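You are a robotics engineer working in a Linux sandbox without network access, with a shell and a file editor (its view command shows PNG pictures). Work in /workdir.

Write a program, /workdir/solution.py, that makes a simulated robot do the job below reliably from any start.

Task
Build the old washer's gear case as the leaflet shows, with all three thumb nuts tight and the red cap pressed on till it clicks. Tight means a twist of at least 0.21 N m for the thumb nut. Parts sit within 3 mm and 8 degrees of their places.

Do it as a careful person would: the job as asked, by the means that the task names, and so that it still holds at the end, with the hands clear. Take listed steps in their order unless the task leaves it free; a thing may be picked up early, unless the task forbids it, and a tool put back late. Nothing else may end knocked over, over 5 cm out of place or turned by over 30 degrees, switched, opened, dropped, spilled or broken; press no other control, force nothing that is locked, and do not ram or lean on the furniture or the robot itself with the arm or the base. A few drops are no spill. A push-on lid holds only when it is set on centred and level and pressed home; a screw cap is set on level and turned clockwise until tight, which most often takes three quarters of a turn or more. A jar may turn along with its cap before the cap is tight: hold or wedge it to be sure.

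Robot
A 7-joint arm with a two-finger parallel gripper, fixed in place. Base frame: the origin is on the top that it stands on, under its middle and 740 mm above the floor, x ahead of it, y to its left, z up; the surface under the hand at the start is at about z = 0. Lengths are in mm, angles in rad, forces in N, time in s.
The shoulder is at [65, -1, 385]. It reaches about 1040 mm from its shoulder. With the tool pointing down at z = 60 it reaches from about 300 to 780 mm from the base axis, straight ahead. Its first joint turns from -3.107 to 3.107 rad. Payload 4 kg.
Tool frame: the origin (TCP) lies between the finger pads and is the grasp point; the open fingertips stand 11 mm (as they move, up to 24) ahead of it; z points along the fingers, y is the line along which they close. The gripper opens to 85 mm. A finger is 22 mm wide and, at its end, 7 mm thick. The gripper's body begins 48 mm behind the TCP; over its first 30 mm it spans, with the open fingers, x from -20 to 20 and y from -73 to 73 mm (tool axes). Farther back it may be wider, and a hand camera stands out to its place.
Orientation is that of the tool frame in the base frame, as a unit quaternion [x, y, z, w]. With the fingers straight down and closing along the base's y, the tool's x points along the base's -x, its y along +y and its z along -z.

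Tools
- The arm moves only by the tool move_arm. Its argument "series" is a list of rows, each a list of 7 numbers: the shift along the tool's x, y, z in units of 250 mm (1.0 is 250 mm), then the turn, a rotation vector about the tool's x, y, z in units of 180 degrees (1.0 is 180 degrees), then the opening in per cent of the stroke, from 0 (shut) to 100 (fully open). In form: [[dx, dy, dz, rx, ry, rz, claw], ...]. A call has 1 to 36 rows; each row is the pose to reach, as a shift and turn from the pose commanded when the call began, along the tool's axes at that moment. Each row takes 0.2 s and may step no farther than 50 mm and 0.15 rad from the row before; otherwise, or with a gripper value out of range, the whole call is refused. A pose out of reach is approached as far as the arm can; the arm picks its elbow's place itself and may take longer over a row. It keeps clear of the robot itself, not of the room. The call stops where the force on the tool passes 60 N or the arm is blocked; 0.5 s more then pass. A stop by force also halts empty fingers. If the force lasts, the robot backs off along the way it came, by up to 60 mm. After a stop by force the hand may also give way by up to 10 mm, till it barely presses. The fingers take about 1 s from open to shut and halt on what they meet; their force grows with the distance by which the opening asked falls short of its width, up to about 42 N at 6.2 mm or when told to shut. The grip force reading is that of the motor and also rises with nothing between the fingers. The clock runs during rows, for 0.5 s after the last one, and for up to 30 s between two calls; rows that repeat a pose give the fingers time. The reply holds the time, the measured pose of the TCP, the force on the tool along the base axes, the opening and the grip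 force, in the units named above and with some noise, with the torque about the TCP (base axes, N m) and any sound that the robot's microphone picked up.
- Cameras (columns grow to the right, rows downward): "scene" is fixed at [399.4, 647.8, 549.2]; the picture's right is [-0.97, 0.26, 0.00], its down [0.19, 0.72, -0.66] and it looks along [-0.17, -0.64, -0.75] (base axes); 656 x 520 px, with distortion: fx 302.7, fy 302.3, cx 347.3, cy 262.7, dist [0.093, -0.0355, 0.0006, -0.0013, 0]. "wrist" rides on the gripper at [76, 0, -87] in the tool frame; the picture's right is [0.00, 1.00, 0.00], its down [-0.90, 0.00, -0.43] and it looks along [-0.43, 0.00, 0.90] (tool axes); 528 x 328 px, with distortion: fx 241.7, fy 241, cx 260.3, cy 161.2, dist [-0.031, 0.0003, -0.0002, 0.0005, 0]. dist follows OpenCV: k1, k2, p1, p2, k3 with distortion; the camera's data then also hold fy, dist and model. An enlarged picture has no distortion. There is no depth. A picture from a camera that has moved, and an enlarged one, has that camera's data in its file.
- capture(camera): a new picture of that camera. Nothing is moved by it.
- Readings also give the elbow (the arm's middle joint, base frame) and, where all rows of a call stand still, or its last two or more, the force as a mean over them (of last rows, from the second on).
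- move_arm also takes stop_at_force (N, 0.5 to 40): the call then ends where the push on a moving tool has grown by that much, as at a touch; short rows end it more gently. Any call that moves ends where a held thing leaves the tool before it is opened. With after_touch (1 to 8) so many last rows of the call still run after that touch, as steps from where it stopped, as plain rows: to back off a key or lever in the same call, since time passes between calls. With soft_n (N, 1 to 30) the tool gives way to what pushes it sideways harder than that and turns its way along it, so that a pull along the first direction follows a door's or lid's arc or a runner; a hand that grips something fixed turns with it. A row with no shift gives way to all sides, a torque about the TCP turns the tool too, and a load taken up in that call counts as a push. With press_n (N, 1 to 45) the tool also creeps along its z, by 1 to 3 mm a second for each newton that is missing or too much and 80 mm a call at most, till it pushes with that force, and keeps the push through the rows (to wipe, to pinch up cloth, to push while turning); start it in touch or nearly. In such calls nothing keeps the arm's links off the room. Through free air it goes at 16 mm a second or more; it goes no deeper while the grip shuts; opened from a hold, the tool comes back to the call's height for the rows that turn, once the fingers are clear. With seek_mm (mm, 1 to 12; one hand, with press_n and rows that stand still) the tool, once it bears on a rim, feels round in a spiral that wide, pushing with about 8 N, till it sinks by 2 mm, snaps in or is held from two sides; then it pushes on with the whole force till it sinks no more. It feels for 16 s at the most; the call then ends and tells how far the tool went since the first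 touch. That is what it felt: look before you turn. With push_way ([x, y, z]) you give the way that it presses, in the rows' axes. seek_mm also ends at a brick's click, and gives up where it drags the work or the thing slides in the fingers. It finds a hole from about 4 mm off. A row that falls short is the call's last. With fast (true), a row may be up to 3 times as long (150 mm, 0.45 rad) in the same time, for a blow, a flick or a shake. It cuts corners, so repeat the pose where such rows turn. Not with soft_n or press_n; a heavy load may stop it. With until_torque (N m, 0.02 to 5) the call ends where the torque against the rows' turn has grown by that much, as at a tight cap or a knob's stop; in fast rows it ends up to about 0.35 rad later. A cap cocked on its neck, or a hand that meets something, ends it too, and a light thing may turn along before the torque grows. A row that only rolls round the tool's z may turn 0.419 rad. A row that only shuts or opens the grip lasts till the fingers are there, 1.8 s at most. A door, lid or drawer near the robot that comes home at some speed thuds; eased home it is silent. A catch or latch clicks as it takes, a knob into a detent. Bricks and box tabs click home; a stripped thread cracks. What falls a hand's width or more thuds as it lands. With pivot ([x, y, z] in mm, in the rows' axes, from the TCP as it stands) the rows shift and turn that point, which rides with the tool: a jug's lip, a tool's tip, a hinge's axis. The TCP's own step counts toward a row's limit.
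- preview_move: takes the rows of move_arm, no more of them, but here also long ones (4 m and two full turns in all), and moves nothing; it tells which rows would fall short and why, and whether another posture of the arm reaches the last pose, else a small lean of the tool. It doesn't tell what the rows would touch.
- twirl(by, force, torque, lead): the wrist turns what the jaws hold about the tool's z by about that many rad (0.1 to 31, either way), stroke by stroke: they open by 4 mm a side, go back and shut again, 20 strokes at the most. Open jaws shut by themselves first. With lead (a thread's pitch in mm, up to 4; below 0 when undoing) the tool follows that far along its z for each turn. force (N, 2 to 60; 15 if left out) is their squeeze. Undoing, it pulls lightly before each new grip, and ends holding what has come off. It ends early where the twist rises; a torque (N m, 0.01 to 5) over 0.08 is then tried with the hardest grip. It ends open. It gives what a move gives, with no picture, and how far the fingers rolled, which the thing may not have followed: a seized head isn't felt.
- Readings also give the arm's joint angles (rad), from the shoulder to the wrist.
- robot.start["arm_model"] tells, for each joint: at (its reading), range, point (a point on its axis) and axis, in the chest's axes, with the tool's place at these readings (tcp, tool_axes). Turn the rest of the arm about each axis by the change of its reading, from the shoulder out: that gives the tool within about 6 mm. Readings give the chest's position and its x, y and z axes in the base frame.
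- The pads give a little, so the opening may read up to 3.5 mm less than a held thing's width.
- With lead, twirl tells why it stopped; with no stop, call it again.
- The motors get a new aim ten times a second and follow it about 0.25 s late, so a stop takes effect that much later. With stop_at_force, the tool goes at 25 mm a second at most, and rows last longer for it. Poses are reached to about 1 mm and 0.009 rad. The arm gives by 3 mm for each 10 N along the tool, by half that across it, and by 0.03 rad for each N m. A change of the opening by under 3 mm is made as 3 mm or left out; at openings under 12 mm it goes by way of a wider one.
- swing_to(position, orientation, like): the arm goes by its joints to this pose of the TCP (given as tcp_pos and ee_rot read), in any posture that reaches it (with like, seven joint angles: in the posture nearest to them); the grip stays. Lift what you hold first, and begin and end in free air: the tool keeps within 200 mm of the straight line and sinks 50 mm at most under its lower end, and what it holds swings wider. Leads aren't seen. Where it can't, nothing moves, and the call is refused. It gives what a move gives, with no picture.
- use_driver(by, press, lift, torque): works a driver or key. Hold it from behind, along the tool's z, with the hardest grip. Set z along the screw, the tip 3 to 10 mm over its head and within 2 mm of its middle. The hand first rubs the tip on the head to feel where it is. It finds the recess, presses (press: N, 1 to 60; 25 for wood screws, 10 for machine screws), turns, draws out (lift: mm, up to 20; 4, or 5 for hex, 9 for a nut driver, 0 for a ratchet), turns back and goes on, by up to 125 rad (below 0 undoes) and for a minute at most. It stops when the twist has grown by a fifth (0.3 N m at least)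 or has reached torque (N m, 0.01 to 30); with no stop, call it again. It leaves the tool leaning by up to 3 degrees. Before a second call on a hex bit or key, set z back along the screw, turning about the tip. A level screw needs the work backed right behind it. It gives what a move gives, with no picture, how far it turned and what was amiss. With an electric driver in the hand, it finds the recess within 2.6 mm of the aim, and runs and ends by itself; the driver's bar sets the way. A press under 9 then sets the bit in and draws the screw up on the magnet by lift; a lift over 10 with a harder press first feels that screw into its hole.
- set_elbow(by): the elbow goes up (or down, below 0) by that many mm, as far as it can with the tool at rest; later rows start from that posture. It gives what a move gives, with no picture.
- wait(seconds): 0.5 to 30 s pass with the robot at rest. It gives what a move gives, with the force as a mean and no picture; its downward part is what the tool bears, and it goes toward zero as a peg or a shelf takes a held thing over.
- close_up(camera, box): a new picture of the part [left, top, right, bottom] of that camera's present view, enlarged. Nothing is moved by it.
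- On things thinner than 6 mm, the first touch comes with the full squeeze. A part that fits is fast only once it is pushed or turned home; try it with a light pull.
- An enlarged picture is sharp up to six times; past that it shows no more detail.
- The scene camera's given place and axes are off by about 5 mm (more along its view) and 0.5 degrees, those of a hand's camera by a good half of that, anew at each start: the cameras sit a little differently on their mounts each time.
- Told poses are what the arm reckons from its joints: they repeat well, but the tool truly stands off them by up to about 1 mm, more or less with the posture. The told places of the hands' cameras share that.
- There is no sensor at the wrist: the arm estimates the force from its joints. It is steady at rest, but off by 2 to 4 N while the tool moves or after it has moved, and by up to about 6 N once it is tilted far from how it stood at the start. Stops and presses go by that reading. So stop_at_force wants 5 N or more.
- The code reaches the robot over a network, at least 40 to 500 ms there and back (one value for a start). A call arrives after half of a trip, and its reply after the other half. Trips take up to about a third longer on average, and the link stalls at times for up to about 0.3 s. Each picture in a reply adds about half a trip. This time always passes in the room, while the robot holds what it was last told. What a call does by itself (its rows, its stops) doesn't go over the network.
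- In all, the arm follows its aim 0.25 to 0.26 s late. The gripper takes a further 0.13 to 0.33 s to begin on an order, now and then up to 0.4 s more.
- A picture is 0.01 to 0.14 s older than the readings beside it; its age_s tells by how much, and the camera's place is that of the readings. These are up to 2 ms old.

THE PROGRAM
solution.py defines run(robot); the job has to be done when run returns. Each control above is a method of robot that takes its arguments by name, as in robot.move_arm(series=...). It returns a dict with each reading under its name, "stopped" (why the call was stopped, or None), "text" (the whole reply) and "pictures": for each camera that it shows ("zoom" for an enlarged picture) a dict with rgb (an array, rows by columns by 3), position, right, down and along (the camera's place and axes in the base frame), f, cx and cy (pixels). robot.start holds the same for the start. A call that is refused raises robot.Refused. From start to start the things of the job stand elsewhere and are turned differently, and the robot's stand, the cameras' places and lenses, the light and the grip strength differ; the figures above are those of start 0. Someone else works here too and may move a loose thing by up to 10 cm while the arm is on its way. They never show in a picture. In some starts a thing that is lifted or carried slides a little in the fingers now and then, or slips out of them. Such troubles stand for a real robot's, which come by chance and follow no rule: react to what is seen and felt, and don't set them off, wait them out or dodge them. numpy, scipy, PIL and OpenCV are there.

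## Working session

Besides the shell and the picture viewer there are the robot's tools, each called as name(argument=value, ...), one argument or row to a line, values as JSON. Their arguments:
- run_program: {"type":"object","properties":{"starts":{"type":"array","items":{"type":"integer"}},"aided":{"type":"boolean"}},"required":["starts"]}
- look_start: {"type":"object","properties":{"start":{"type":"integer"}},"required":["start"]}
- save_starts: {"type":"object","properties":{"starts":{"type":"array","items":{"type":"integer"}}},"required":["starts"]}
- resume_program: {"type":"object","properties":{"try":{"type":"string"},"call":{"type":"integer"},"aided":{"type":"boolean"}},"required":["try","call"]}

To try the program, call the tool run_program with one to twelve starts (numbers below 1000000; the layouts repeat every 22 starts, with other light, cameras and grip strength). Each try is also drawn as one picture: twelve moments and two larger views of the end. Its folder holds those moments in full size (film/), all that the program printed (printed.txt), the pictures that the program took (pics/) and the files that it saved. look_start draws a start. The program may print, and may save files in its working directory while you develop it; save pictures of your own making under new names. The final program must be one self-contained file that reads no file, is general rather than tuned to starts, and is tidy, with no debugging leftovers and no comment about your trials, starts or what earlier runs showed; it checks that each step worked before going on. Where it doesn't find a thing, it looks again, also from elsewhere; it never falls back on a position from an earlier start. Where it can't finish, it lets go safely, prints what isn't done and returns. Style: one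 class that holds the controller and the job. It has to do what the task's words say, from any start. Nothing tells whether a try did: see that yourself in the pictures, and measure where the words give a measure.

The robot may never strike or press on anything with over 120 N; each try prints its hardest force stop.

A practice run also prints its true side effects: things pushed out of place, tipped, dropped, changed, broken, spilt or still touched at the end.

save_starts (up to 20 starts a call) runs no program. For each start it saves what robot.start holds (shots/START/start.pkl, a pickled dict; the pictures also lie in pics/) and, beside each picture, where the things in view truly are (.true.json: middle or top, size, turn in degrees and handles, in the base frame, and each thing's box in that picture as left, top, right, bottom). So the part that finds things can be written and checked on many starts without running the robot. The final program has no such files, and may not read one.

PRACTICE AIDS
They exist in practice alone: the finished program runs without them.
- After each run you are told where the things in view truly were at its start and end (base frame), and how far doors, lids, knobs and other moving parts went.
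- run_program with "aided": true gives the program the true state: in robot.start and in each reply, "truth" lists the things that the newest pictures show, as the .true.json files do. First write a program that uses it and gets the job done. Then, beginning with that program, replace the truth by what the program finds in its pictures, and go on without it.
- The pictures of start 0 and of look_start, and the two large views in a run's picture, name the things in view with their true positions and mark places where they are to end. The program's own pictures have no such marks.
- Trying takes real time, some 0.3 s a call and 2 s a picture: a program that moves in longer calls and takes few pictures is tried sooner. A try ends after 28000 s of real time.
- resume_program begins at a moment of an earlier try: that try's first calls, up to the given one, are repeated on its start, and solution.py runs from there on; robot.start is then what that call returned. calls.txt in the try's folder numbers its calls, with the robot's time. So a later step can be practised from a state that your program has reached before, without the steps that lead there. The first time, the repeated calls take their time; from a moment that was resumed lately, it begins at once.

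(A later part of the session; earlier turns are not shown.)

```bash
cd /workdir; sed -n 520,1000p dev/main.py
```

```text
        """Which of a part's own points are hidden neither by itself nor by the fingers."""
        rays = apply(np.linalg.inv(pose), view.camera[:3, 3]) - points
        rays /= np.linalg.norm(rays, axis=1, keepdims=True)
        way = points[:, None] + rays[:, None] * np.geomspace(.5, 90, 40)[:, None]
        hidden = within(name, way, .2)
        x, y, z = apply(np.linalg.inv(view.tool) @ pose, way).transpose(2, 0, 1)
        behind, aside = fingertip(view.gap) - z, abs(y) - view.gap / 2
        hidden |= (abs(x) < 12) & (behind > -1) & (aside > -.3) & (aside < 9 + .7 * behind)
        pixels = self.project(view, apply(pose, points))
        rows, columns = view.edges.shape[:2]
        return (~hidden.any(1) & (abs(pixels.real - columns / 2) < columns / 2 - 3)
                & (abs(pixels.imag - rows / 2) < rows / 2 - 3))

    def outline(self, view, name, pose):
        """Points, directions and weights of the edges that a part shows, in its own frame."""
        section, lying = KINDS[name].section, pose[2, 2] < .8
        rims = [(UP * z, r, max(weight, .7 * lying)) for r, z, weight in section
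                if r and (weight or lying)]
        if name == 'cover':
            rims += [(ear, r, 1) for ear in ears() for r in EAR_RIMS]
        pieces = []
        for centre, r, weight in rims:
            angles = spaced(int(np.clip(4 * r, 28, 90)))
            pieces.append(np.c_[centre + r * level(angles), level(angles + np.pi / 2),
                                np.full(len(angles), weight)])
        eye = apply(np.linalg.inv(pose), view.camera[:3, 3])
        for (r, low, _), (r_above, high, _) in zip(section, section[1:]):
            if (abs(r - r_above) < (1 if lying else .1) and high > low + (4 if lying else 12)
                    and np.hypot(*eye[:2]) > 2 * r):
                grazing = np.arccos(r / np.hypot(*eye[:2])) * np.array([-1, 1])
                steps = (np.arange(low + 1, high - .9) if lying
                         else np.linspace(low + 2, high - 2, 12))
                pieces += [np.r_[r * side + UP * z, UP, 1 if lying else .5][None]
                           for side in level(np.arctan2(eye[1], eye[0]) + grazing) for z in steps]
        edge = np.vstack(pieces)
        edge = edge[self.in_sight(view, name, pose, edge[:, :3])]
        return edge[:, :3], edge[:, 3:6], edge[:, 6]

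    def normals(self, view, pose, points, directions):
        along = (self.project(view, apply(pose, points + .1 * directions))
                 - self.project(view, apply(pose, points)))
        return 1j * along / (abs(along) + 1e-9)

    def match(self, view, pose, outline, shifts, blur):
        """How well the picture's edges follow the outline (about 0 to 1) at each shift."""
        points, directions, weights = outline
        if not len(points) or not len(shifts):
            return np.zeros(len(shifts))
        blur = round(max(blur, 1.) * 4) / 4
        if blur not in view.blurred:
            view.blurred[blur] = cv2.GaussianBlur(view.edges, (0, 0), blur) * blur * 2.5
        wanted = self.normals(view, pose, points, directions) ** 2
        scores = []
        for some in np.array_split(shifts, len(shifts) // 2000 + 1):
            pixels = self.project(view, apply(pose, points) + some[:, None])
            seen = sample(view.blurred[blur], pixels)
            agree = (seen[..., 0] * wanted.real + seen[..., 1] * wanted.imag).clip(-.5, 1)
            scores.append(agree @ weights / max(weights.sum(), 20))
        return np.concatenate(scores)

    def fit(self, view, name, guesses, span, rise=0., axes=(), tries=5, doubt=0.):
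        """The pose that best explains the picture near one of the guesses, and its score.

        It may lie `span` to the side and `rise` higher or lower, and may turn about `axes`;
        each millimetre away from the first guess counts `doubt` against it.
        """
        ray = top(Thing(name, guesses[0])) - view.camera[:3, 3]
        distance, ray = np.linalg.norm(ray), ray / ray[2]
        scale, leverage = view.f / distance, .6 * distance / max(radius(name), height(name) / 3)

        def peaks(poses, span, step, reach, count):
            lift = step * leverage
            lifts = np.arange(-int(reach / lift + .5), int(reach / lift + .5) + 1) * lift
            shifts = square(span, step)[:, :, None] + lifts[:, None] * ray
            scores = [self.match(view, pose, self.outline(view, name, pose),
                                 shifts.reshape(-1, 3), .6 * step * scale) for pose in poses]
            scores = np.reshape(scores, (-1, *shifts.shape[:3]))
            cells = np.argwhere(scores == maximum_filter(scores, 3))
            cells = cells[np.argsort(-scores[tuple(cells.T)])[:count]]
            return [frame(shifts[tuple(cell[1:])]) @ poses[cell[0]] for cell in cells]

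        coarse, results = max(span / 7, .1), []
        starts = [(pose, coarse) for pose in peaks(guesses, span, coarse, rise, tries)]
        for pose, step in starts + [(guesses[0], .6)] * (doubt > 0):
            while step * scale > 1.2:
                pose, = peaks([pose], 1.5 * step, step / 3, min(rise, 1.5 * step * leverage), 1)
                step /= 3
            pose = self.polish(view, name, pose, [ray * rise], axes)
            score = self.match(view, pose, self.outline(view, name, pose), np.zeros((1, 3)), 1)[0]
            strayed = np.linalg.norm((pose - guesses[0])[:3, 3])
            results.append((score - doubt * strayed, pose, score))
        return max(results, key=lambda result: result[0])[1:]

    def polish(self, view, name, pose, slides, axes):
        """Move the outline onto the nearest edges, to a fraction of a pixel."""
        points, directions, weights = self.outline(view, name, pose)
        if len(points) < 10:
            return pose
        slides = np.vstack([np.eye(3)[:2] * 10, slides])
        turns = np.reshape(axes, (-1, 3))
        pivot, ticks = top(Thing(name, pose)), np.arange(-3, 3.1, .5)

        def moved(x):
            return frame(x[:3] @ slides) @ turned(pose, x[3:] @ turns, pivot)

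        x = np.zeros(3 + len(turns))
        for _ in range(3):
            across = self.normals(view, moved(x), points, directions)[:, None]
            start = self.project(view, apply(moved(x), points))
            line = start[:, None] + across * ticks
            slope = (sample(view.slopes[0], line) * across.real[..., None]
                     + sample(view.slopes[1], line) * across.imag[..., None])
            power = (slope ** 2).sum(2)
            peaks = (power[:, 1:-1] >= power[:, :-2]) & (power[:, 1:-1] > power[:, 2:])
            peak = (peaks * power[:, 1:-1] * np.exp(-.4 * ticks[1:-1] ** 2)).argmax(1) + 1
            before, at, after = (np.sqrt(power[np.arange(len(peak)), peak + k]) for k in (-1, 0, 1))
            fraction = .5 * (before - after) / np.minimum(before - 2 * at + after, -1e-9)
            found = start + across[:, 0] * (ticks[peak] + .5 * fraction.clip(-1, 1))
            trust = np.sqrt(weights * peaks.any(1) * at ** 2 / (at ** 2 + view.noise))

            def misses(x):
                off = (self.project(view, apply(moved(x), points)) - found) * across[:, 0].conj()
                return np.r_[trust * off.real, x]

            x = least_squares(misses, x, loss='cauchy', f_scale=.5, max_nfev=8).x
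        return moved(x)

    def tint(self, view, name, pose):
        """The shares of a part's surface, and of a rim round it, that show the part's colour."""
        corners, spokes = np.array(KINDS[name].section)[:, :2], level(spaced(24))
        eye = apply(np.linalg.inv(pose), view.camera[:3, 3])
        points, areas = [], []
        for (r, z), (dr, dz) in zip((corners[1:] + corners[:-1]) / 2, np.diff(corners, axis=0)):
            points.append(r * spokes + UP * z)
            areas.append(r * ((dz * spokes - dr * UP) @ eye).clip(0))
        points, areas = np.vstack(points), np.concatenate(areas)
        areas = areas * self.in_sight(view, name, pose, points)
        body = np.vstack([(r + 2.5) * spokes + UP * z for r, z in corners])
        body = self.project(view, apply(pose, body))
        rim = body[cv2.convexHull(np.c_[body.real, body.imag].astype(np.float32),
                                  returnPoints=False).ravel()]
        pixels = self.project(view, apply(pose, points))[None]
        inside, outside = (is_colour(sample(view.hues, some)[0] - self.cast, KINDS[name].colour)
                           for some in (pixels, rim[None]))
        areas = areas * (inside | (sample(view.glare, pixels)[0] < .3))
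        return inside @ areas / (areas.sum() + 1e-6), outside.mean()

    def judge(self, view, name, pose, score):
        """A fitted part as a Thing, with how like it looks in outline and colour together."""
        inside, outside = self.tint(view, name, pose)
        return Thing(name, pose, score * (1 + inside - outside) / 2 * (inside > .25))

    def fit_tilted(self, view, name, guesses, span, rise):
        """Like fit, for a part whose axis may point anywhere near that of a guess.

        Unless it is free to `rise`, it rests on the mat.
        """
        pose, score = self.fit(view, name, guesses, span, rise, tries=2)
        for step in (.14, .07, .03):
            guesses = [turned(pose, pose[:3, :3] @ turn, middle(Thing(name, pose)))
                       for turn in square(step, step).reshape(-1, 3)]
            guesses = [self.grounded(view, Thing(name, guess), 0 if rise else np.inf).pose
                       for guess in guesses]
            pose, score = self.fit(view, name, guesses, 3, min(rise, 3), .1 * pose[:3, :2].T, 1)
        return pose, score

    def grounded(self, view, thing, limit):
        """The thing slid along the line of sight onto the mat, unless it is `limit` above it."""
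        lift = surface(thing)[:, 2].min() - self.floor
        return self.nearer(view, thing, -lift * (lift < limit))

    @staticmethod
    def nearer(view, thing, rise):
        """The thing slid toward the camera till it is this much higher."""
        ray = middle(thing) - view.camera[:3, 3]
        return thing._replace(pose=frame(ray * rise / ray[2]) @ thing.pose)

    def settled(self, view, thing, doubt, others):
        """The thing on the mat or on what lies under it; None if that is over `doubt` away."""
        if surface(thing)[:, 2].min() < self.floor - doubt:
            return None
        thing = self.grounded(view, thing, 3.5)
        others = [other for other in others if np.linalg.norm((middle(other) - middle(thing))[:2])
                  < radius(other.name) + radius(thing.name) + 70]
        for rise in range(0, doubt + 1, 2):
            raised = self.nearer(view, thing, rise)
            if not any(overlap(raised, other) for other in others):
                return raised
        return None

    def candidates(self, view, name, spot, span, fallen=False):
        """Parts of this kind that may stand round the spot or, if fallen, lie there anyhow."""
        poses = [resting(name, turn, spot) for turn in (attitudes(name) if fallen else [0 * UP])]
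        shifts = square(span, 2.5)
        scale = view.f / np.linalg.norm(spot - view.camera[:3, 3])
        coloured = is_colour(view.hues - self.cast, KINDS[name].colour).astype(np.float32)
        coloured = cv2.blur(coloured, (int(2 * radius(name) * scale) + 1,) * 2)
        likely = sample(coloured, self.project(view, shifts + middle(Thing(name, poses[0])))) > .12
        scores = np.zeros((len(poses), *likely.shape))
        for pose, layer in zip(poses, scores):
            points, directions, weights = self.outline(view, name, pose)
            crisp = np.flatnonzero(weights > (.1 if fallen else .5))[::2]
            outline = points[crisp], directions[crisp], weights[crisp]
            layer[likely] = self.match(view, pose, outline, shifts[likely], 1.5 * scale)
        best, count, leads = scores.max(0), 7 if radius(name) < 20 else 2, []
        peaks = np.argwhere((best == maximum_filter(best, 5)) & (best > .16))
        known = self.project(view, self.look_alikes(name))
        for row, column in sorted(peaks, key=lambda peak: -best[tuple(peak)])[:12 * count]:
            nearby = scores[:, max(row - 1, 0):row + 2, max(column - 1, 0):column + 2].max((1, 2))
            guesses = [frame(shifts[row, column]) @ poses[k] for k in np.argsort(-nearby)[:4]]
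            guess = self.judge(view, name, guesses[0], best[row, column])
            is_known = (abs(known - self.project(view, middle(guess))) < 8 * scale).any()
            if guess.likeness and not (fallen and is_known):
                leads.append((guess.likeness, guesses))
        found = []
        for _, guesses in sorted(leads, key=lambda lead: -lead[0])[:count]:
            if name == 'cover':
                guesses = [guesses[0] @ frame(turn=UP * a) for a in np.arange(0, 2.09, .07)]
            if fallen:
                fitted = self.fit_tilted(view, name, guesses, 4, 12 * (spot[2] > self.floor))
            else:
                fitted = self.fit(view, name, guesses, 3, 15 * (name == 'base'), tries=1)
            found.append(self.judge(view, name, *fitted))
        return found

    def look_alikes(self, name):
        """The places of known things that might be taken for a fallen part of this kind."""
        places = list(self.refuted)
        for thing in self.built + self.loose:
            if thing.name == name or thing.name in PARTS and radius(thing.name) < 20:
                places.append(middle(thing))
            elif thing.name == 'cover':
                places.extend(apply(thing.pose, ears()))
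        return np.reshape(places, (-1, 3))

    # ------------------------------------------------------------------ finding things

    def find_mat(self):
        """Find the green mat that the job is laid out on, in the scene camera's picture."""
        picture, cells = self.robot.start['pictures']['scene'], square(1000, 8)
        for swing in (.7, -1.4, None):
            local = apply(np.linalg.inv(camera_pose(picture)), cells)
            rays = (local[..., 0] + 1j * local[..., 1]) / local[..., 2].clip(1)
            spread = abs(rays) ** 2
            rays *= 1 + picture['dist'][0] * spread + picture['dist'][1] * spread ** 2
            colours = hues(picture['rgb'])
            green = is_colour(colours, GREEN) & (colours[..., :2].sum(2) < -.21)
            pixels = picture['f'] * rays + picture['cx'] + 1j * picture['cy']
            mask = sample(green.astype(np.uint8), pixels) * (spread < 2.5)
            mask = cv2.morphologyEx(mask, cv2.MORPH_OPEN, np.ones((3, 3)))
            mask = cv2.morphologyEx(mask, cv2.MORPH_CLOSE, np.ones((9, 9)))
            _, labels, stats, _ = cv2.connectedComponentsWithStats(mask)
            areas = stats[1:, cv2.CC_STAT_AREA] * 8 ** 2
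            if areas.max(initial=0) > 250 ** 2:
                break
            if swing is None:
                raise RuntimeError('the mat was not found')
            aside = apply(frame(turn=UP * swing), self.goal[:3])
            self.move(np.r_[aside, self.goal[3] + swing, 0])
            picture = self.robot.capture(camera='scene')['pictures']['scene']
        mat = cells[labels == areas.argmax() + 1, :2]
        centre, size, degrees = cv2.minAreaRect(mat.astype(np.float32))
        across = np.radians(degrees) + np.pi / 2 * (size[0] > size[1])
        self.front = wrapped(across, np.arctan2(centre[1], centre[0]), np.pi)
        self.mat, self.mat_size = frame((*centre, 0), UP * self.front), np.sort(size)
        behind, along = np.mgrid[0:300:20, -500:500:20].reshape(2, -1)
        self.backdrop = apply(self.mat, np.c_[-min(size) / 2 - behind, along, 1.2 * behind])

    def tiles(self, margin):
        """Spots whose pictures together cover the mat and a margin round it."""
        extent = self.mat_size + 2 * margin
        rows, columns = (((np.arange(n) + .5) / n - .5) * length for length, n
                         in zip(extent, np.ceil(extent / (320, 290)).astype(int)))
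        spots = [apply(self.mat, (x, y, 0)) for y in columns for x in rows]
        first, last = (np.linalg.norm(spots[k] - self.tool[:3, 3]) for k in (0, -1))
        return spots[::-1] if last < first else spots

    def overview(self, spot, turn=0., above=285.):
        """A picture from high up of the mat round the spot."""
        spot, yaw = np.r_[spot[:2], self.floor], self.front + turn
        stance = np.r_[spot + 20 * level(yaw) + above * UP, yaw, 0]
        for _ in range(40):
            if not self.reaches(stance):
                out = (stance[:3] - self.shoulder)[:2]
                stance[:2] += 10 * out / np.linalg.norm(out) * np.sign(400 - np.linalg.norm(out))
        self.opening = STROKE
        self.travel(stance)
        return self.look(spot, above / 1.9)

    def take_stock(self, view, spot):
        """Enter the upright parts that the view shows round the spot, in place of those known."""
        spot = np.r_[spot[:2], self.floor]
        self.loose = [thing for thing in self.loose if np.linalg.norm(middle(thing) - spot) > 130]
        wanted = [name for name in PARTS if self.count(name, self.built) < COUNTS[name]]
        self.enter([thing for name in wanted for thing in self.candidates(view, name, spot, 175)])

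    def enter(self, found):
        """Add to the loose parts; where two claim the same room, keep the likelier one."""
        found, self.loose = [thing for thing in found if thing] + self.loose, []
        for thing in sorted(found, key=lambda thing: -thing.likeness - radius(thing.name) / 150):
            if thing.likeness > .27 and self.missing(thing.name) and self.has_room(thing):
                self.loose.append(thing)

    def forget(self, thing):
        """Strike a part from the loose ones; a search for it would begin where it was."""
        self.loose = [other for other in self.loose if other is not thing]
        self.last_seen = middle(thing)

    def has_room(self, thing):
        """Whether the thing can be where it seems to be: by the mat, and where nothing else is."""
        outside = abs(apply(np.linalg.inv(self.mat), middle(thing))[:2]) - self.mat_size / 2
        return (outside.max() < 60
                and all(np.linalg.norm(middle(thing) - spot) > 6 for spot in self.refuted)
                and not any(overlap(thing, other) for other in self.built + self.loose))

    def is_borne(self, thing):
        """Whether the mat or some known thing lies close enough under the thing to bear it."""
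        return surface(thing)[:, 2].min() < self.floor + 24 or any(
            overlap(Thing(thing.name, over(thing, -drop)), other)
            for drop in (8, 16, 24) for other in self.built + self.loose)

    def missing(self, name):
        """How many parts of this kind are neither built in nor known to lie somewhere."""
        return COUNTS[name] - self.count(name, self.built + self.loose)

    @staticmethod
    def count(name, things):
        return sum(thing.name == name for thing in things)

    def survey(self):
        """Find the base, measure it, and list the parts."""
        self.find_mat()
        high = self.backdrop[:, 2].max() + 25
        self.move(np.r_[self.goal[:2], high, self.goal[3:]],
                  np.r_[self.mat[:2, 3], high, self.front, 0])
        for margin in (0, 0, 120):
            try:
                views = [(self.overview(spot), spot) for spot in self.tiles(margin)]
                found = [thing for view, spot in views
                         for thing in self.candidates(view, 'base', spot, 175)
                         if thing.likeness > .3]
                if not found:
                    raise Setback('it was not found')
                self.measure_base(max(found, key=lambda thing: thing.likeness).pose[:3, 3])
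                break
            except Setback as setback:
                print(f'base: {setback}')
                self.untwist()
        else:
            raise RuntimeError('the base could not be measured')
        for view, spot in views:
            view.camera = view.told @ self.mount
            self.take_stock(view, spot)

    @staticmethod
    def pegs(layout):
        """Post, pins and studs for a layout (x, y, z of the base, pins' and studs' heading)."""
        plate = layout[:3] + UP * PLATE
        pins = plate + PIN_CIRCLE * level(spaced(4, layout[3]))
        studs = plate + STUD_CIRCLE * level(spaced(3, layout[4]))
        return [Thing(name, frame(foot)) for name, feet
                in (('post', [plate]), ('pin', pins), ('stud', studs)) for foot in feet]

    def heading(self, view, name, plate, circle, count):
        """The turn of a circle of equal pegs round the base's middle."""
        pose, nearby = frame(plate), square(4, .8).reshape(-1, 3)
        points, directions, weights = self.outline(view, name, pose)
        crisp, angles = weights == 1, spaced(180)
        shifts = (circle * level(angles)[:, None] + nearby).reshape(-1, 3)
        outline = points[crisp], directions[crisp], weights[crisp]
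        scores = self.match(view, pose, outline, shifts, 1)
        return angles[scores.reshape(count, 180 // count, -1).max(2).sum(0).argmax()]

    def measure_base(self, foot):
        """Measure the base's pegs and the camera's seat together, from views and one touch."""
        views = []
        for aside, above, turn in ((70, 190, 0), (0, 135, -1.57), (0, 135, 0), (0, 135, 1.57)):
            place = foot + aside * level(self.front + np.pi / 2) + above * UP
            self.move(np.r_[place, self.front + turn, 0])
            views.append(self.look(foot + UP * np.array([[PLATE], [75]]), STUD_CIRCLE + 12))
        foot = self.fit(views[2], 'base', [frame(foot)], 10, rise=12)[0][:3, 3]
        layout = np.r_[foot, self.heading(views[2], 'pin', foot + UP * PLATE, PIN_CIRCLE, 4),
                       self.heading(views[2], 'stud', foot + UP * PLATE, STUD_CIRCLE, 3)]
        layout = self.adjust(views, layout, 8, 20)
        grey = self.project(views[2], foot + UP * PLATE + 47 * level(spaced(40)))
        self.cast[:2] = np.median(sample(views[2].hues, grey[None])[0, :, :2], axis=0)
        post = top(self.pegs(layout)[0])
        self.opening = 0
        between_pins = wrapped(layout[3] + np.pi / 4, self.front, np.pi / 2)
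        self.move(np.r_[post[:2], self.goal[2], between_pins, 0])
        self.rise_to(post[2] + 16 + fingertip(0))
        layout[2] += self.touch(post[2] - 16 + fingertip(0)) - post[2]
        self.rise_to(foot[2] + 135)
        layout = self.adjust(views, self.adjust(views, layout, 6, .05), 2, .05)
        self.floor = layout[2]
        self.built = [Thing('base', frame(layout[:3], UP * layout[4]))] + self.pegs(layout)

    def adjust(self, views, layout, span, height_doubt):
        """Fit the layout and the camera's seat to where the pegs' tops appear in the views."""
        sightings = []
        for view in views:
            for index, peg in enumerate(self.pegs(layout)):
                pose, score = self.fit(view, peg.name, [peg.pose], span, tries=1)
                if score > .3:
                    seen = self.project(view, top(Thing(peg.name, pose)))
                    sightings.append((view, index, seen))
        if len(sightings) < 14:
            raise Setback('its pins were not seen well enough')

        def misses(x):
            self.mount = frame(x[5:8], x[8:])
            tops = [top(peg) for peg in self.pegs(x[:5])]
            for view in views:
                view.camera = view.told @ self.mount
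            off = np.array([self.project(view, tops[k]) - seen for view, k, seen in sightings])
            return np.r_[off.real, off.imag, (x[2] - layout[2]) / height_doubt,
                         x[5:8] / 10, x[8:] / .016]

        best = least_squares(misses, np.r_[layout, np.zeros(6)], loss='soft_l1', f_scale=.4,
                             x_scale=[1, 1, 1, .02, .02, 1, 1, 1, .01, .01, .01]).x
        misses(best)
        return best[:5]

    def search(self, name):
        """Look for a missing part where it was last seen, then all over the mat, and again."""
        base, looks = self.built[0].pose[:3, 3], []
        for turn in (0., .5, -.5):
            looks += [(self.last_seen, turn, 285.), (self.last_seen, turn - 1.1, 200.),
                      (base, turn + 1.1, 200.)]
            looks += [(spot, turn, 285.) for spot in self.tiles(80 * max(turn, 0))]
        for spot, turn, above in looks:
            try:
                self.regroup()
                spot, view = np.r_[spot[:2], self.floor], self.overview(spot, turn, above)
                if above > 250:
                    self.take_stock(view, spot)
                if not self.missing(name):
                    return
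                found = self.candidates(view, name, spot, .6 * above, fallen=True)
                for z in (25, 58) if np.linalg.norm(spot - base) < 200 else ():
                    found += self.candidates(view, name, base + UP * z, 85, fallen=True)
                found = [self.settled(view, thing, 20, self.others(None))
                         for thing in found if thing.likeness > .2]
                found = sorted(filter(None, found), key=lambda thing: -thing.likeness)
                for thing in islice(filter(self.is_borne, filter(self.has_room, found)), 3):
                    self.enter([self.locate(thing)])
                    if not self.missing(name):
                        return
            except Setback as setback:
                print(f'While looking for the {name}: {setback}')
            if above < 250:
                self.refuted = []
        raise RuntimeError(f'a {name} was not found')

    def locate(self, thing):
        """Look closely at a loose part and return it as it is seen now, or None."""
        name, (x, y, z) = thing.name, middle(thing)
        self.opening = min(2 * radius(name), KINDS[name].width + 12) + 6
        z += 20 if thing.pose[2, 2] > .9 else 55 + height(name) / 2
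        hover = [(cost + 60 * lean, np.r_[x, y, z, yaw, lean])
                 for cost, yaw in self.yaws() for lean in np.arange(6) * .07]
        self.travel(min((choice for choice in hover if self.reaches(choice[1] + (0, 0, 90, 0, 0))),
                        key=lambda choice: choice[0], default=hover[72])[1])
        seen = self.recognise(self.look(surface(thing), 12), thing)
        if not seen or seen.likeness < .36:
            # In a wider picture the gears' teeth blur into the circles that are looked for.
            wider = self.recognise(self.look(middle(thing), 100), thing)
            if wider and wider.likeness > (seen.likeness + .15 if seen else .36):
                seen = wider
        if not seen:
            self.refuted.append(middle(thing))
        return seen

    def recognise(self, view, thing):
        """The part that a close view shows near the thing's place, if any."""
        name = thing.name
        spins = np.radians([0, -2, 2, -4, 4, -6, 6]) if name == 'cover' else [0]
        guesses = [thing.pose @ frame(turn=UP * spin) for spin in spins]
        pose, score = self.fit(view, name, guesses, 11, 12, [.1 * UP] * (name == 'cover'))
        fits = [(pose, score)]
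        if thing.pose[2, 2] < 1 or score < .42:
```

```bash
cd /workdir; sed -n 1000,1500p dev/main.py
```

```text
        if thing.pose[2, 2] < 1 or score < .42:
            anyhow = [frame(middle(thing), turn) @ frame(-UP * height(name) / 2)
                      for turn in attitudes(name) if radius(name) < 30]
            raised = surface(thing)[:, 2].min() > self.floor + 3.5
            fits += [self.fit_tilted(view, name, some, 11, rise)
                     for some, rise in ((guesses, 16), (guesses, 0), (anyhow, 3 * raised)) if some]
        fits = [self.judge(view, name, *fitted) for fitted in fits]
        fits = [self.settled(view, fit, 6, self.others(thing))
                for fit in fits if fit.likeness > .27]
        return max(filter(None, fits), default=None,
                   key=lambda fit: fit.likeness + .04 * (fit.pose[2, 2] == 1))

    # ------------------------------------------------------------------ handling parts

    def grasps(self, thing):
        """(cost, stance, gap) for the ways in which the fingers can close on a part."""
        kind, axis = KINDS[thing.name], thing.pose[:3, 2]
        standing, ground = axis[2] > .8, surface(thing)[:, 2].min()
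        places = waists(thing.name)
        for (cost, yaw), lean in product(self.yaws(210), np.arange(LEANS[0], LEANS[1], .07)):
            across, ahead = level(yaw + np.pi / 2), np.sin(lean) * level(yaw) - np.cos(lean) * UP
            slant = wrapped(lean + np.arctan2(axis @ level(yaw), axis[2]))
            cost, ways = cost + 100 * abs(axis @ across), []
            if abs(axis @ across) > .2:
                continue
            if standing and -.15 < slant < .4:
                tips = top(thing) + (thing.name == 'ring') * RING_WALL * across
                tips += level(yaw) * np.tan(slant) * kind.depth / 2
                tips -= axis * (kind.depth - 8 * abs(slant))
                ways.append((60 * abs(slant) + 60 * max(0, -slant), tips, kind.width))
            elif not standing:
                cost += 120 * abs(slant - np.clip(slant, *LEANS)) + 20 * abs(lean)
                within_reach = places if abs(slant) < 1.7 else places[:1]
                for (z, width), depth in product(within_reach, (7, 3)):
                    tips = apply(thing.pose, UP * z) + depth * ahead
                    tips[2] = max(tips[2], ground + 1.5 + 11 * abs(np.sin(lean)))
                    ways.append((abs(z - (height(thing.name) - 10)) - 3 * depth, tips, width))
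            for (awkward, tips, width), margin in product(ways, (10, 5)):
                stance = np.r_[tips - ahead * fingertip(min(width, STROKE)), yaw, lean]
                cost_in_all = cost + awkward + 30 * self.tries_at(stance) + 8 * (10 - margin)
                if width + margin < STROKE:
                    yield cost_in_all, stance, width + margin

    def tries_at(self, stance):
        """How often the present part has been gripped or pushed in much this stance."""
        return sum((abs(stance - other) < (20, 20, 20, .4, .2)).all() for other in self.tried)

    def pick(self, name):
        """Take the part of this kind that lies nearest to the base."""
        if self.missing(name):
            self.search(name)
        thing = min((thing for thing in self.loose if thing.name == name),
                    key=lambda thing: np.linalg.norm(middle(thing) - middle(self.built[0])))
        seen = self.locate(thing)
        self.forget(thing)
        if not seen:
            raise Setback('it is no longer where it was')
        self.loose.append(seen)
        if self.fumbles == 2:
            self.fumbles = 0
            self.drag(seen)
            raise Setback('it had to be drawn to where there is more room')
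        self.fumbles += 1
        stance, opening = self.roomiest(self.grasps(seen), seen)
        self.opening = opening
        self.tried.append(stance)
        self.travel(stance)
        self.move(stance, step=5, guard=10)
        if self.tool[2, 3] > stance[2] + 2.5:
            raise Setback('the fingers met something beside it')
        self.grip(0)
        if self.gap < 3:
            self.refuted.append(middle(seen))
            self.forget(seen)
            raise Setback('the fingers closed on nothing')
        if not KINDS[name].width - 3.5 < self.gap < opening - 2:
            raise Setback('the fingers did not close on it')
        self.forget(seen)
        pose = np.linalg.inv(self.tool) @ seen.pose
        squaring = np.cross(pose[:3, 2], pose[:3, 2] * (1, 0, 1))
        pose = turned(pose, squaring, UP * fingertip(self.gap))
        pose[1, 3] = RING_WALL * (name == 'ring')
        self.held, self.snapped, self.fumbles = Thing(name, pose), False, 0

    def drag(self, thing):
        """With the fingertips on top of it, draw a part that is hemmed in toward more room."""
        points, outward = surface(thing), middle(thing) - middle(self.built[0])
        crown = points[points[:, 2] > points[:, 2].max() - 1.5].mean(0)
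        near = [other for other in self.others(thing)
                if np.linalg.norm(middle(other) - middle(thing)) < radius(other.name) + 90]
        home, choices = self.poise(crown, 0, 4, thing), []
        for way in level(spaced(16)):
            steps = [Thing(thing.name, frame(way * length + 3 * UP) @ thing.pose)
                     for length in (7, 14, 21, 28)]
            stuck = sum(overlap(step, other) for step in steps for other in near)
            end = np.r_[(crown + 22 * way)[:2], home, self.goal[3:]]
            cost = 40 * stuck - 15 * way @ outward / np.linalg.norm(outward)
            choices.append((cost + 30 * self.tries_at(end), end, 0))
        end, _ = self.roomiest(choices, thing)
        self.tried.append(end)
        self.rise_to(home - 6, step=3, guard=7)
        self.rise_to(self.goal[2] - 3, free=False)
        self.move(np.r_[end[:2], self.goal[2:]], step=4, guard=15)
        self.forget(thing)

    def in_hand(self):
        """The held part in the base frame."""
        return Thing(self.held.name, self.tool @ self.held.pose)

    def foot(self):
        return self.in_hand().pose[:3, 3]

    def slant(self):
        """The lean of the hand in which the held part is upright."""
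        return np.arctan2(self.held.pose[0, 2], -self.held.pose[2, 2])

    def stance_for(self, foot, yaw):
        """The stance in which the held part stands upright with its foot at this point."""
        stance = np.r_[0, 0, 0, yaw, self.slant()]
        stance[:3] = foot - (tool_pose(stance) @ self.held.pose)[:3, 3]
        return stance

    def measure_held(self, view):
        """Measure how the part sits between the fingers; False if it is not seen there."""
        name, expected = self.in_hand()[:2]
        forward, across = self.tool[:3, :2].T
        tips = apply(self.tool, UP * (fingertip(self.gap) - 3))
        axes = [.1 * across] + {'cover': [.1 * UP], 'ring': [.1 * forward]}.get(name, [])
        droops = np.arange(0, .2, .025) if name == 'ring' else [0]
        guesses = [turned(expected, forward * droop, tips) for droop in droops]
        pose, score = self.fit(view, name, guesses, 6, 6, axes, doubt=.015)
        if score < .5:
            guesses = [turned(expected, across * a, tips) for a in np.arange(-12, 13) * .04]
            other, better = self.fit(view, name, guesses, 12, 12, axes)
            if better > score + .07:
                pose, score = other, better
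        if score > .25:
            self.held = Thing(name, np.linalg.inv(self.tool) @ pose)
        return score > .25

    def let_go(self):
        """Let go of the held part and rise clear of it."""
        part = self.in_hand()
        self.release()
        self.held, self.last_seen = None, middle(part)
        self.rise_to(max(surface(part)[:, 2].max() + 36, self.clear_height(self.goal)))
        return part

    def set_down(self):
        """Put the held part on a free spot of the mat, as upright as the hand's lean allows."""
        self.withdraw()
        self.measure_held(self.look(surface(self.in_hand()), 12))
        name, lean = self.held.name, np.clip(self.slant(), *LEANS)
        spots = square(self.mat_size[1] / 2, 30).reshape(-1, 3)
        spots = spots[(abs(spots[:, :2]) < self.mat_size / 2 - radius(name) - 10).all(1)]
        spots = apply(self.mat, spots)
        taken = np.vstack([surface(thing) for thing in self.built + self.loose])[::3, :2]
        rooms = [np.linalg.norm(taken - spot[:2], axis=1).min() - radius(name) for spot in spots]
        costs = 3 * (45 - np.array(rooms)).clip(0)
        costs += np.linalg.norm(spots - self.tool[:3, 3], axis=1) / 20
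        choices = []
        for cost, yaw in self.yaws(180, 15):
            part = Thing(name, tool_pose(np.r_[0, 0, 0, yaw, lean]) @ self.held.pose)
            offset = np.r_[-middle(part)[:2], self.floor - surface(part)[:, 2].min()]
            stances = [np.r_[spot + offset, yaw, lean] for spot in spots]
            choices += [(cost + more + 30 * self.tries_at(stance), stance, self.gap + 6)
                        for more, stance in zip(costs, stances)]
        stance, _ = self.roomiest(choices)
        self.tried.append(stance)
        self.travel(stance)
        self.move(stance - (0, 0, 2, 0, 0), step=5, guard=8)
        self.loose.append(self.let_go())

    def yaw_for(self, seat):
        """The yaw in which to put the held part on its seat."""
        if self.held.name == 'cover':
            ear = (tool_pose(self.stance_for(seat[:3, 3], 0)) @ self.held.pose)[:3, 0]
            turn = np.arctan2(seat[1, 0], seat[0, 0]) - np.arctan2(ear[1], ear[0])
            return wrapped(turn, self.front, 2 * np.pi / 3)
        stance, _ = self.roomiest((cost, self.stance_for(seat[:3, 3], yaw), self.gap + 6)
                                  for cost, yaw in self.yaws())
        return stance[3]

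    def sight(self, seat, peg, entry):
        """Bring the held part over its peg and measure both; the seat follows the peg."""
        name, target = self.held.name, np.r_[seat[:2, 3], entry]
        stance = self.stance_for(target + 14 * UP, self.yaw_for(seat))
        if radius(name) < 30:
            lift = max(self.clear_height(stance) - stance[2], 0)
            ray = (tool_pose(stance) @ self.eye)[:3, 3] + lift * UP - target
            hidden = radius(name) + 9 - (lift + 14) * .8 * np.hypot(*ray[:2]) / ray[2]
            stance[:3] -= level(stance[3]) * max(hidden, 0)
        self.travel(stance)
        view = self.look(np.vstack([surface(self.in_hand()), target + 9 * level(spaced(4))]), 6)
        if not self.measure_held(view):
            self.set_down()
            raise Setback('it was not seen in the hand')
        if radius(name) < 30:
            tip = TIPS[peg.name]
            pose, score = self.fit(view, tip, [frame(target - UP * height(tip))], 5, doubt=.02)
            for known in [seat] + [thing.pose for thing in self.built]:
                known[:2, 3] += (pose[:2, 3] - target[:2]) * (score > .4)

    def start_on(self, target, yaw):
        """Lower the held part onto a peg's top; True if it has begun to slip over it."""
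        near = self.stance_for(target + 7 * UP, yaw)
        self.move(np.r_[near[:2], self.goal[2], near[3:]])
        if self.move(near, step=5, guard=10):
            return False
        self.move(near - (0, 0, 5, 0, 0))
        self.move(self.stance_for(target - 4.5 * UP, yaw), step=3, free=False)
        return self.foot()[2] < target[2] - 1.2

    def slide_down(self, seat, yaw):
        """Lower the held part toward its seat, giving way to the peg; True if it got there."""
        for _ in range(6):
            before = self.foot()
            self.move(self.stance_for(np.r_[before[:2], seat[2, 3] - 2], yaw), step=4, guard=12)
            if self.foot()[2] < seat[2, 3] + 1.5:
                return True
            if self.foot()[2] > before[2] - .3:
                break
        return False

    def put_on(self, seat, peg, entry):
        """Put the held part on its peg, as far down as it goes in the fingers, and let go."""
        name = self.held.name
        for nudge in NUDGES:
            self.sight(seat, peg, entry)
            if not -.3 < self.slant() < .5:
                break
            yaw = self.yaw_for(seat) if name == 'cover' else self.goal[3]
            if not self.start_on(apply(frame((*seat[:2, 3], entry), UP * yaw), (*nudge, 0)), yaw):
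                continue
            if name in PRESS_FITS:
                deeper = np.r_[self.foot()[:2], entry - 11]
                self.move(self.stance_for(deeper, yaw), step=3, free=False)
            elif not self.slide_down(seat, yaw):
                # Lifting a planet that has jammed would pull its bush off the pin.
                if radius(name) > 30 or entry - self.foot()[2] < (1.8 if name == 'planet' else 3):
                    continue
            self.let_go()
            return
        self.set_down()
        raise Setback('it would not go on')

    def height_on(self, name, seat, entry):
        """How high over its seat a part sits on its peg, or None if it is not seen there."""
        upright = [frame(UP * z) @ seat for z in np.arange(0, entry - seat[2, 3] + 3, 3)]
        cocked = [pose @ frame(turn=turn)
                  for pose in upright for turn in square(.08, .08).reshape(-1, 3)]
        for yaw in (self.goal[3], self.front + (1 if self.goal[3] < self.front else -1)):
            self.travel(np.r_[seat[:2, 3], entry + height(name) + 36, yaw, 0])
            view = self.look([seat[:3, 3], top(Thing(name, upright[-1]))], radius(name) + 4)
            for guesses in (upright, cocked):
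                pose, score = self.fit(view, name, guesses, 2, 2, np.eye(3)[:2] * .1)
                needed = .3 if self.tint(view, name, pose)[0] > .25 else .5
                if score > needed and np.linalg.norm((pose - seat)[:2, 3]) < 4:
                    return (pose - seat)[2, 3] + radius(name) * max(np.hypot(*pose[:2, 2]) - .06, 0)
        return None

    def poise(self, point, gap, above, skip=None):
        """Hold the fingertips a little over a point; the TCP's height if they rest on it."""
        home = point + UP * fingertip(gap)
        stances = [(cost, np.r_[home, yaw, 0]) for cost, yaw in self.yaws()]
        stance, _ = self.roomiest(((cost + 9 * self.tries_at(stance), stance, gap + 6)
                                   for cost, stance in stances), skip)
        self.tried.append(stance)
        self.travel(stance + (0, 0, above + 12, 0, 0))
        self.grip(gap)
        self.rise_to(home[2] + above + 3)
        return home[2]

    def press(self, thing, above):
        """Push a part home with the fingertips, harder by steps; True if it went home."""
        home = self.poise(top(thing), 0 if thing.name in ('cap', 'sun', 'bush') else 15, above)
        done, before = False, home + max(above, 2)
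        for beyond in (8, 11, 16, 20, 23, 23):
            self.rise_to(max(before, home) - beyond, step=4, free=False)
            reached = self.tool[2, 3]
            done = self.snapped if thing.name == 'cap' else before - .4 < reached < home + 1.5
            if done:
                break
            before = reached
        self.release()
        self.withdraw()
        return done

    def feel(self, nut):
        """How high over its seat a nut stands on its stud."""
        above = self.touch(self.poise(top(nut), 15, 12) - 3) - top(nut)[2]
        self.rise_to(self.tool[2, 3] + 10)
        return above

    def twist(self, steps):
        """The mean torque against some small clockwise steps of the hand."""
        readings = []
        for _ in range(steps):
            self.roll(.05)
            readings.append(self.torque)
        return np.mean(readings)

    def screw(self, nut, above, angle, gauge=False):
        """Turn a nut clockwise, stroke by stroke, from where `feel` left the hand.

        A nut that is tight slips in the fingers; with `gauge`, tell the twist that this takes.
        """
        kind, strokes = KINDS['nut'], int(angle / 4.6) + 1
        home, swing = top(nut) + UP * (fingertip(kind.width) - kind.depth), angle / strokes
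        first, twist = self.azimuth(home) + swing / 2, None
        self.grip(kind.width + 9)
        for stroke in range(strokes):
            self.roll(self.goal[3] - first)
            gauging = gauge and stroke == strokes - 1
            idle = self.twist(10) if gauging else 0
            self.move(np.r_[home + UP * above, first, 0])
            self.grip(0)
            if abs(self.gap - kind.width) > 3.5:
                raise Setback('the fingers did not close on it')
            sink = min(PITCH * swing / (2 * np.pi), max(above, 0))
            self.roll(swing, sink + .5, until_torque=2.5 * TIGHT)
            above -= sink
            twist = self.twist(7) - idle if gauging else None
            self.grip(kind.width + 9)
        self.withdraw()
        return twist

    def regroup(self):
        """After a setback: note whether the part is still held, and rise clear."""
        if self.held and self.gap < 5:
            self.held, self.last_seen = None, self.tool[:3, 3]
        if not self.held and self.gap > max(self.opening + 3, 5):
            self.grip(self.gap + 8)
        if self.strained:
            self.untwist()
        self.withdraw()

    # ------------------------------------------------------------------ the job

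    def install(self, name, seat, peg, entry=None):
        """Put one part in its place and make sure that it sits there."""
        entry = top(peg)[2] if entry is None else entry
        self.tried, self.refuted, self.last_seen = [], [], seat[:3, 3]
        handled = forced = False
        for _ in range(30):
            try:
                self.regroup()
                above = self.height_on(name, seat, entry) if handled and not self.held else None
                if above is None or (name == 'ring' and above > 2):
                    handled = forced = False
                    if not self.held:
                        self.pick(name)
                    if not -.3 < self.slant() < .5 or self.gap > KINDS[name].width + 3.5:
                        self.set_down()
                    else:
                        handled = True
                        self.put_on(seat, peg, entry)
                elif above > SLACK.get(name, 2.4 if forced else -9 if name in PRESS_FITS else 1.6):
                    forced = self.press(Thing(name, seat), above)
                else:
                    self.built.append(Thing(name, seat))
                    return self.built[-1]
            except Setback as setback:
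                print(f'{name}: {setback}')
                handled |= not self.count(name, self.loose)
        raise RuntimeError(f'the {name} could not be fitted')

    def run_down(self, nut):
        """Screw a nut down to just short of the cover."""
        for _ in range(8):
            try:
                self.regroup()
                self.tried, above = [], self.feel(nut)
                if above < 1:
                    return
                self.screw(nut, above, 2 * np.pi * (above - .6) / PITCH)
            except Setback as setback:
                print(f'nut: {setback}')
        raise RuntimeError('a nut does not run down its stud')

    def tighten(self, nut, gauge):
        """Turn a nut till it sits on the cover and, with `gauge`, is felt to be tight."""
        twist = None
        for _ in range(5):
            try:
                self.regroup()
                self.tried, above = [], self.feel(nut)
                if above < .4 and twist is not None and twist > TIGHT:
                    return True
                twist = self.screw(nut, above, 2 * np.pi * max(above, 0) / PITCH + 2.5, gauge)
                if not gauge:
                    return False
            except Setback as setback:
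                print(f'nut: {setback}')
        return False

    def fasten(self, nuts):
        """Tighten the nuts evenly: one that is tight long before the others cocks the cover."""
        for nut in nuts:
            self.run_down(nut)
        for nut in nuts:
            self.tighten(nut, gauge=False)
        self.doubts += ['a nut was not felt to be tight'
                        for nut in nuts if not self.tighten(nut, gauge=True)]

    def build(self):
        """The leaflet's steps, in their order."""
        self.survey()
        base, post, *pegs = self.built
        self.install('bearing', over(post, 0), post)
        bushes = [self.install('bush', over(pin, 0), pin) for pin in pegs[:4]]
        for bush in bushes:
            self.install('planet', over(bush, 10), bush)
        sun = self.install('sun', over(post, height('bearing')), post)
        self.install('bearing', over(sun, 16), sun)
        ring = self.install('ring', over(base, PLATE), None, sun.pose[2, 3] + 16)
        cover = self.install('cover', over(ring, height('ring')), sun)
        self.fasten([self.install('nut', over(stud, height('ring') + EAR_TOP), stud)
                     for stud in pegs[4:]])
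        seal = self.install('seal', over(cover, height('cover')), sun)
        pulley = self.install('pulley', over(seal, height('seal')), sun)
        self.install('cap', over(pulley, height('pulley')), sun)

    def finish(self):
        """Put down whatever is still held and take the hand well clear."""
        for last_resort in (False, False, True):
            try:
                self.regroup()
                if self.held and last_resort:
                    self.rise_to(self.floor, step=5, guard=8)
                    self.let_go()
                elif self.held:
                    self.set_down()
                self.rise_to(max(self.goal[2], self.floor + 220))
                return
            except (Setback, self.robot.Refused) as trouble:
                print(f'While withdrawing: {trouble}')

    def run(self):
        try:
            self.build()
            print(f'The gear case is built, but {self.doubts[0]}.' if self.doubts else
                  'The gear case is built: the thumb nuts are tight and the cap has clicked.')
        except Exception as trouble:
            left = {name: COUNTS[name] - self.count(name, self.built) for name in PARTS}
            listed = ', '.join(f'{count} {name}' for name, count in left.items() if count)
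            print(f'Not finished: {trouble}. Still to be fitted: {listed}.')
        self.finish()


def run(robot):
    Builder(robot).run()
```

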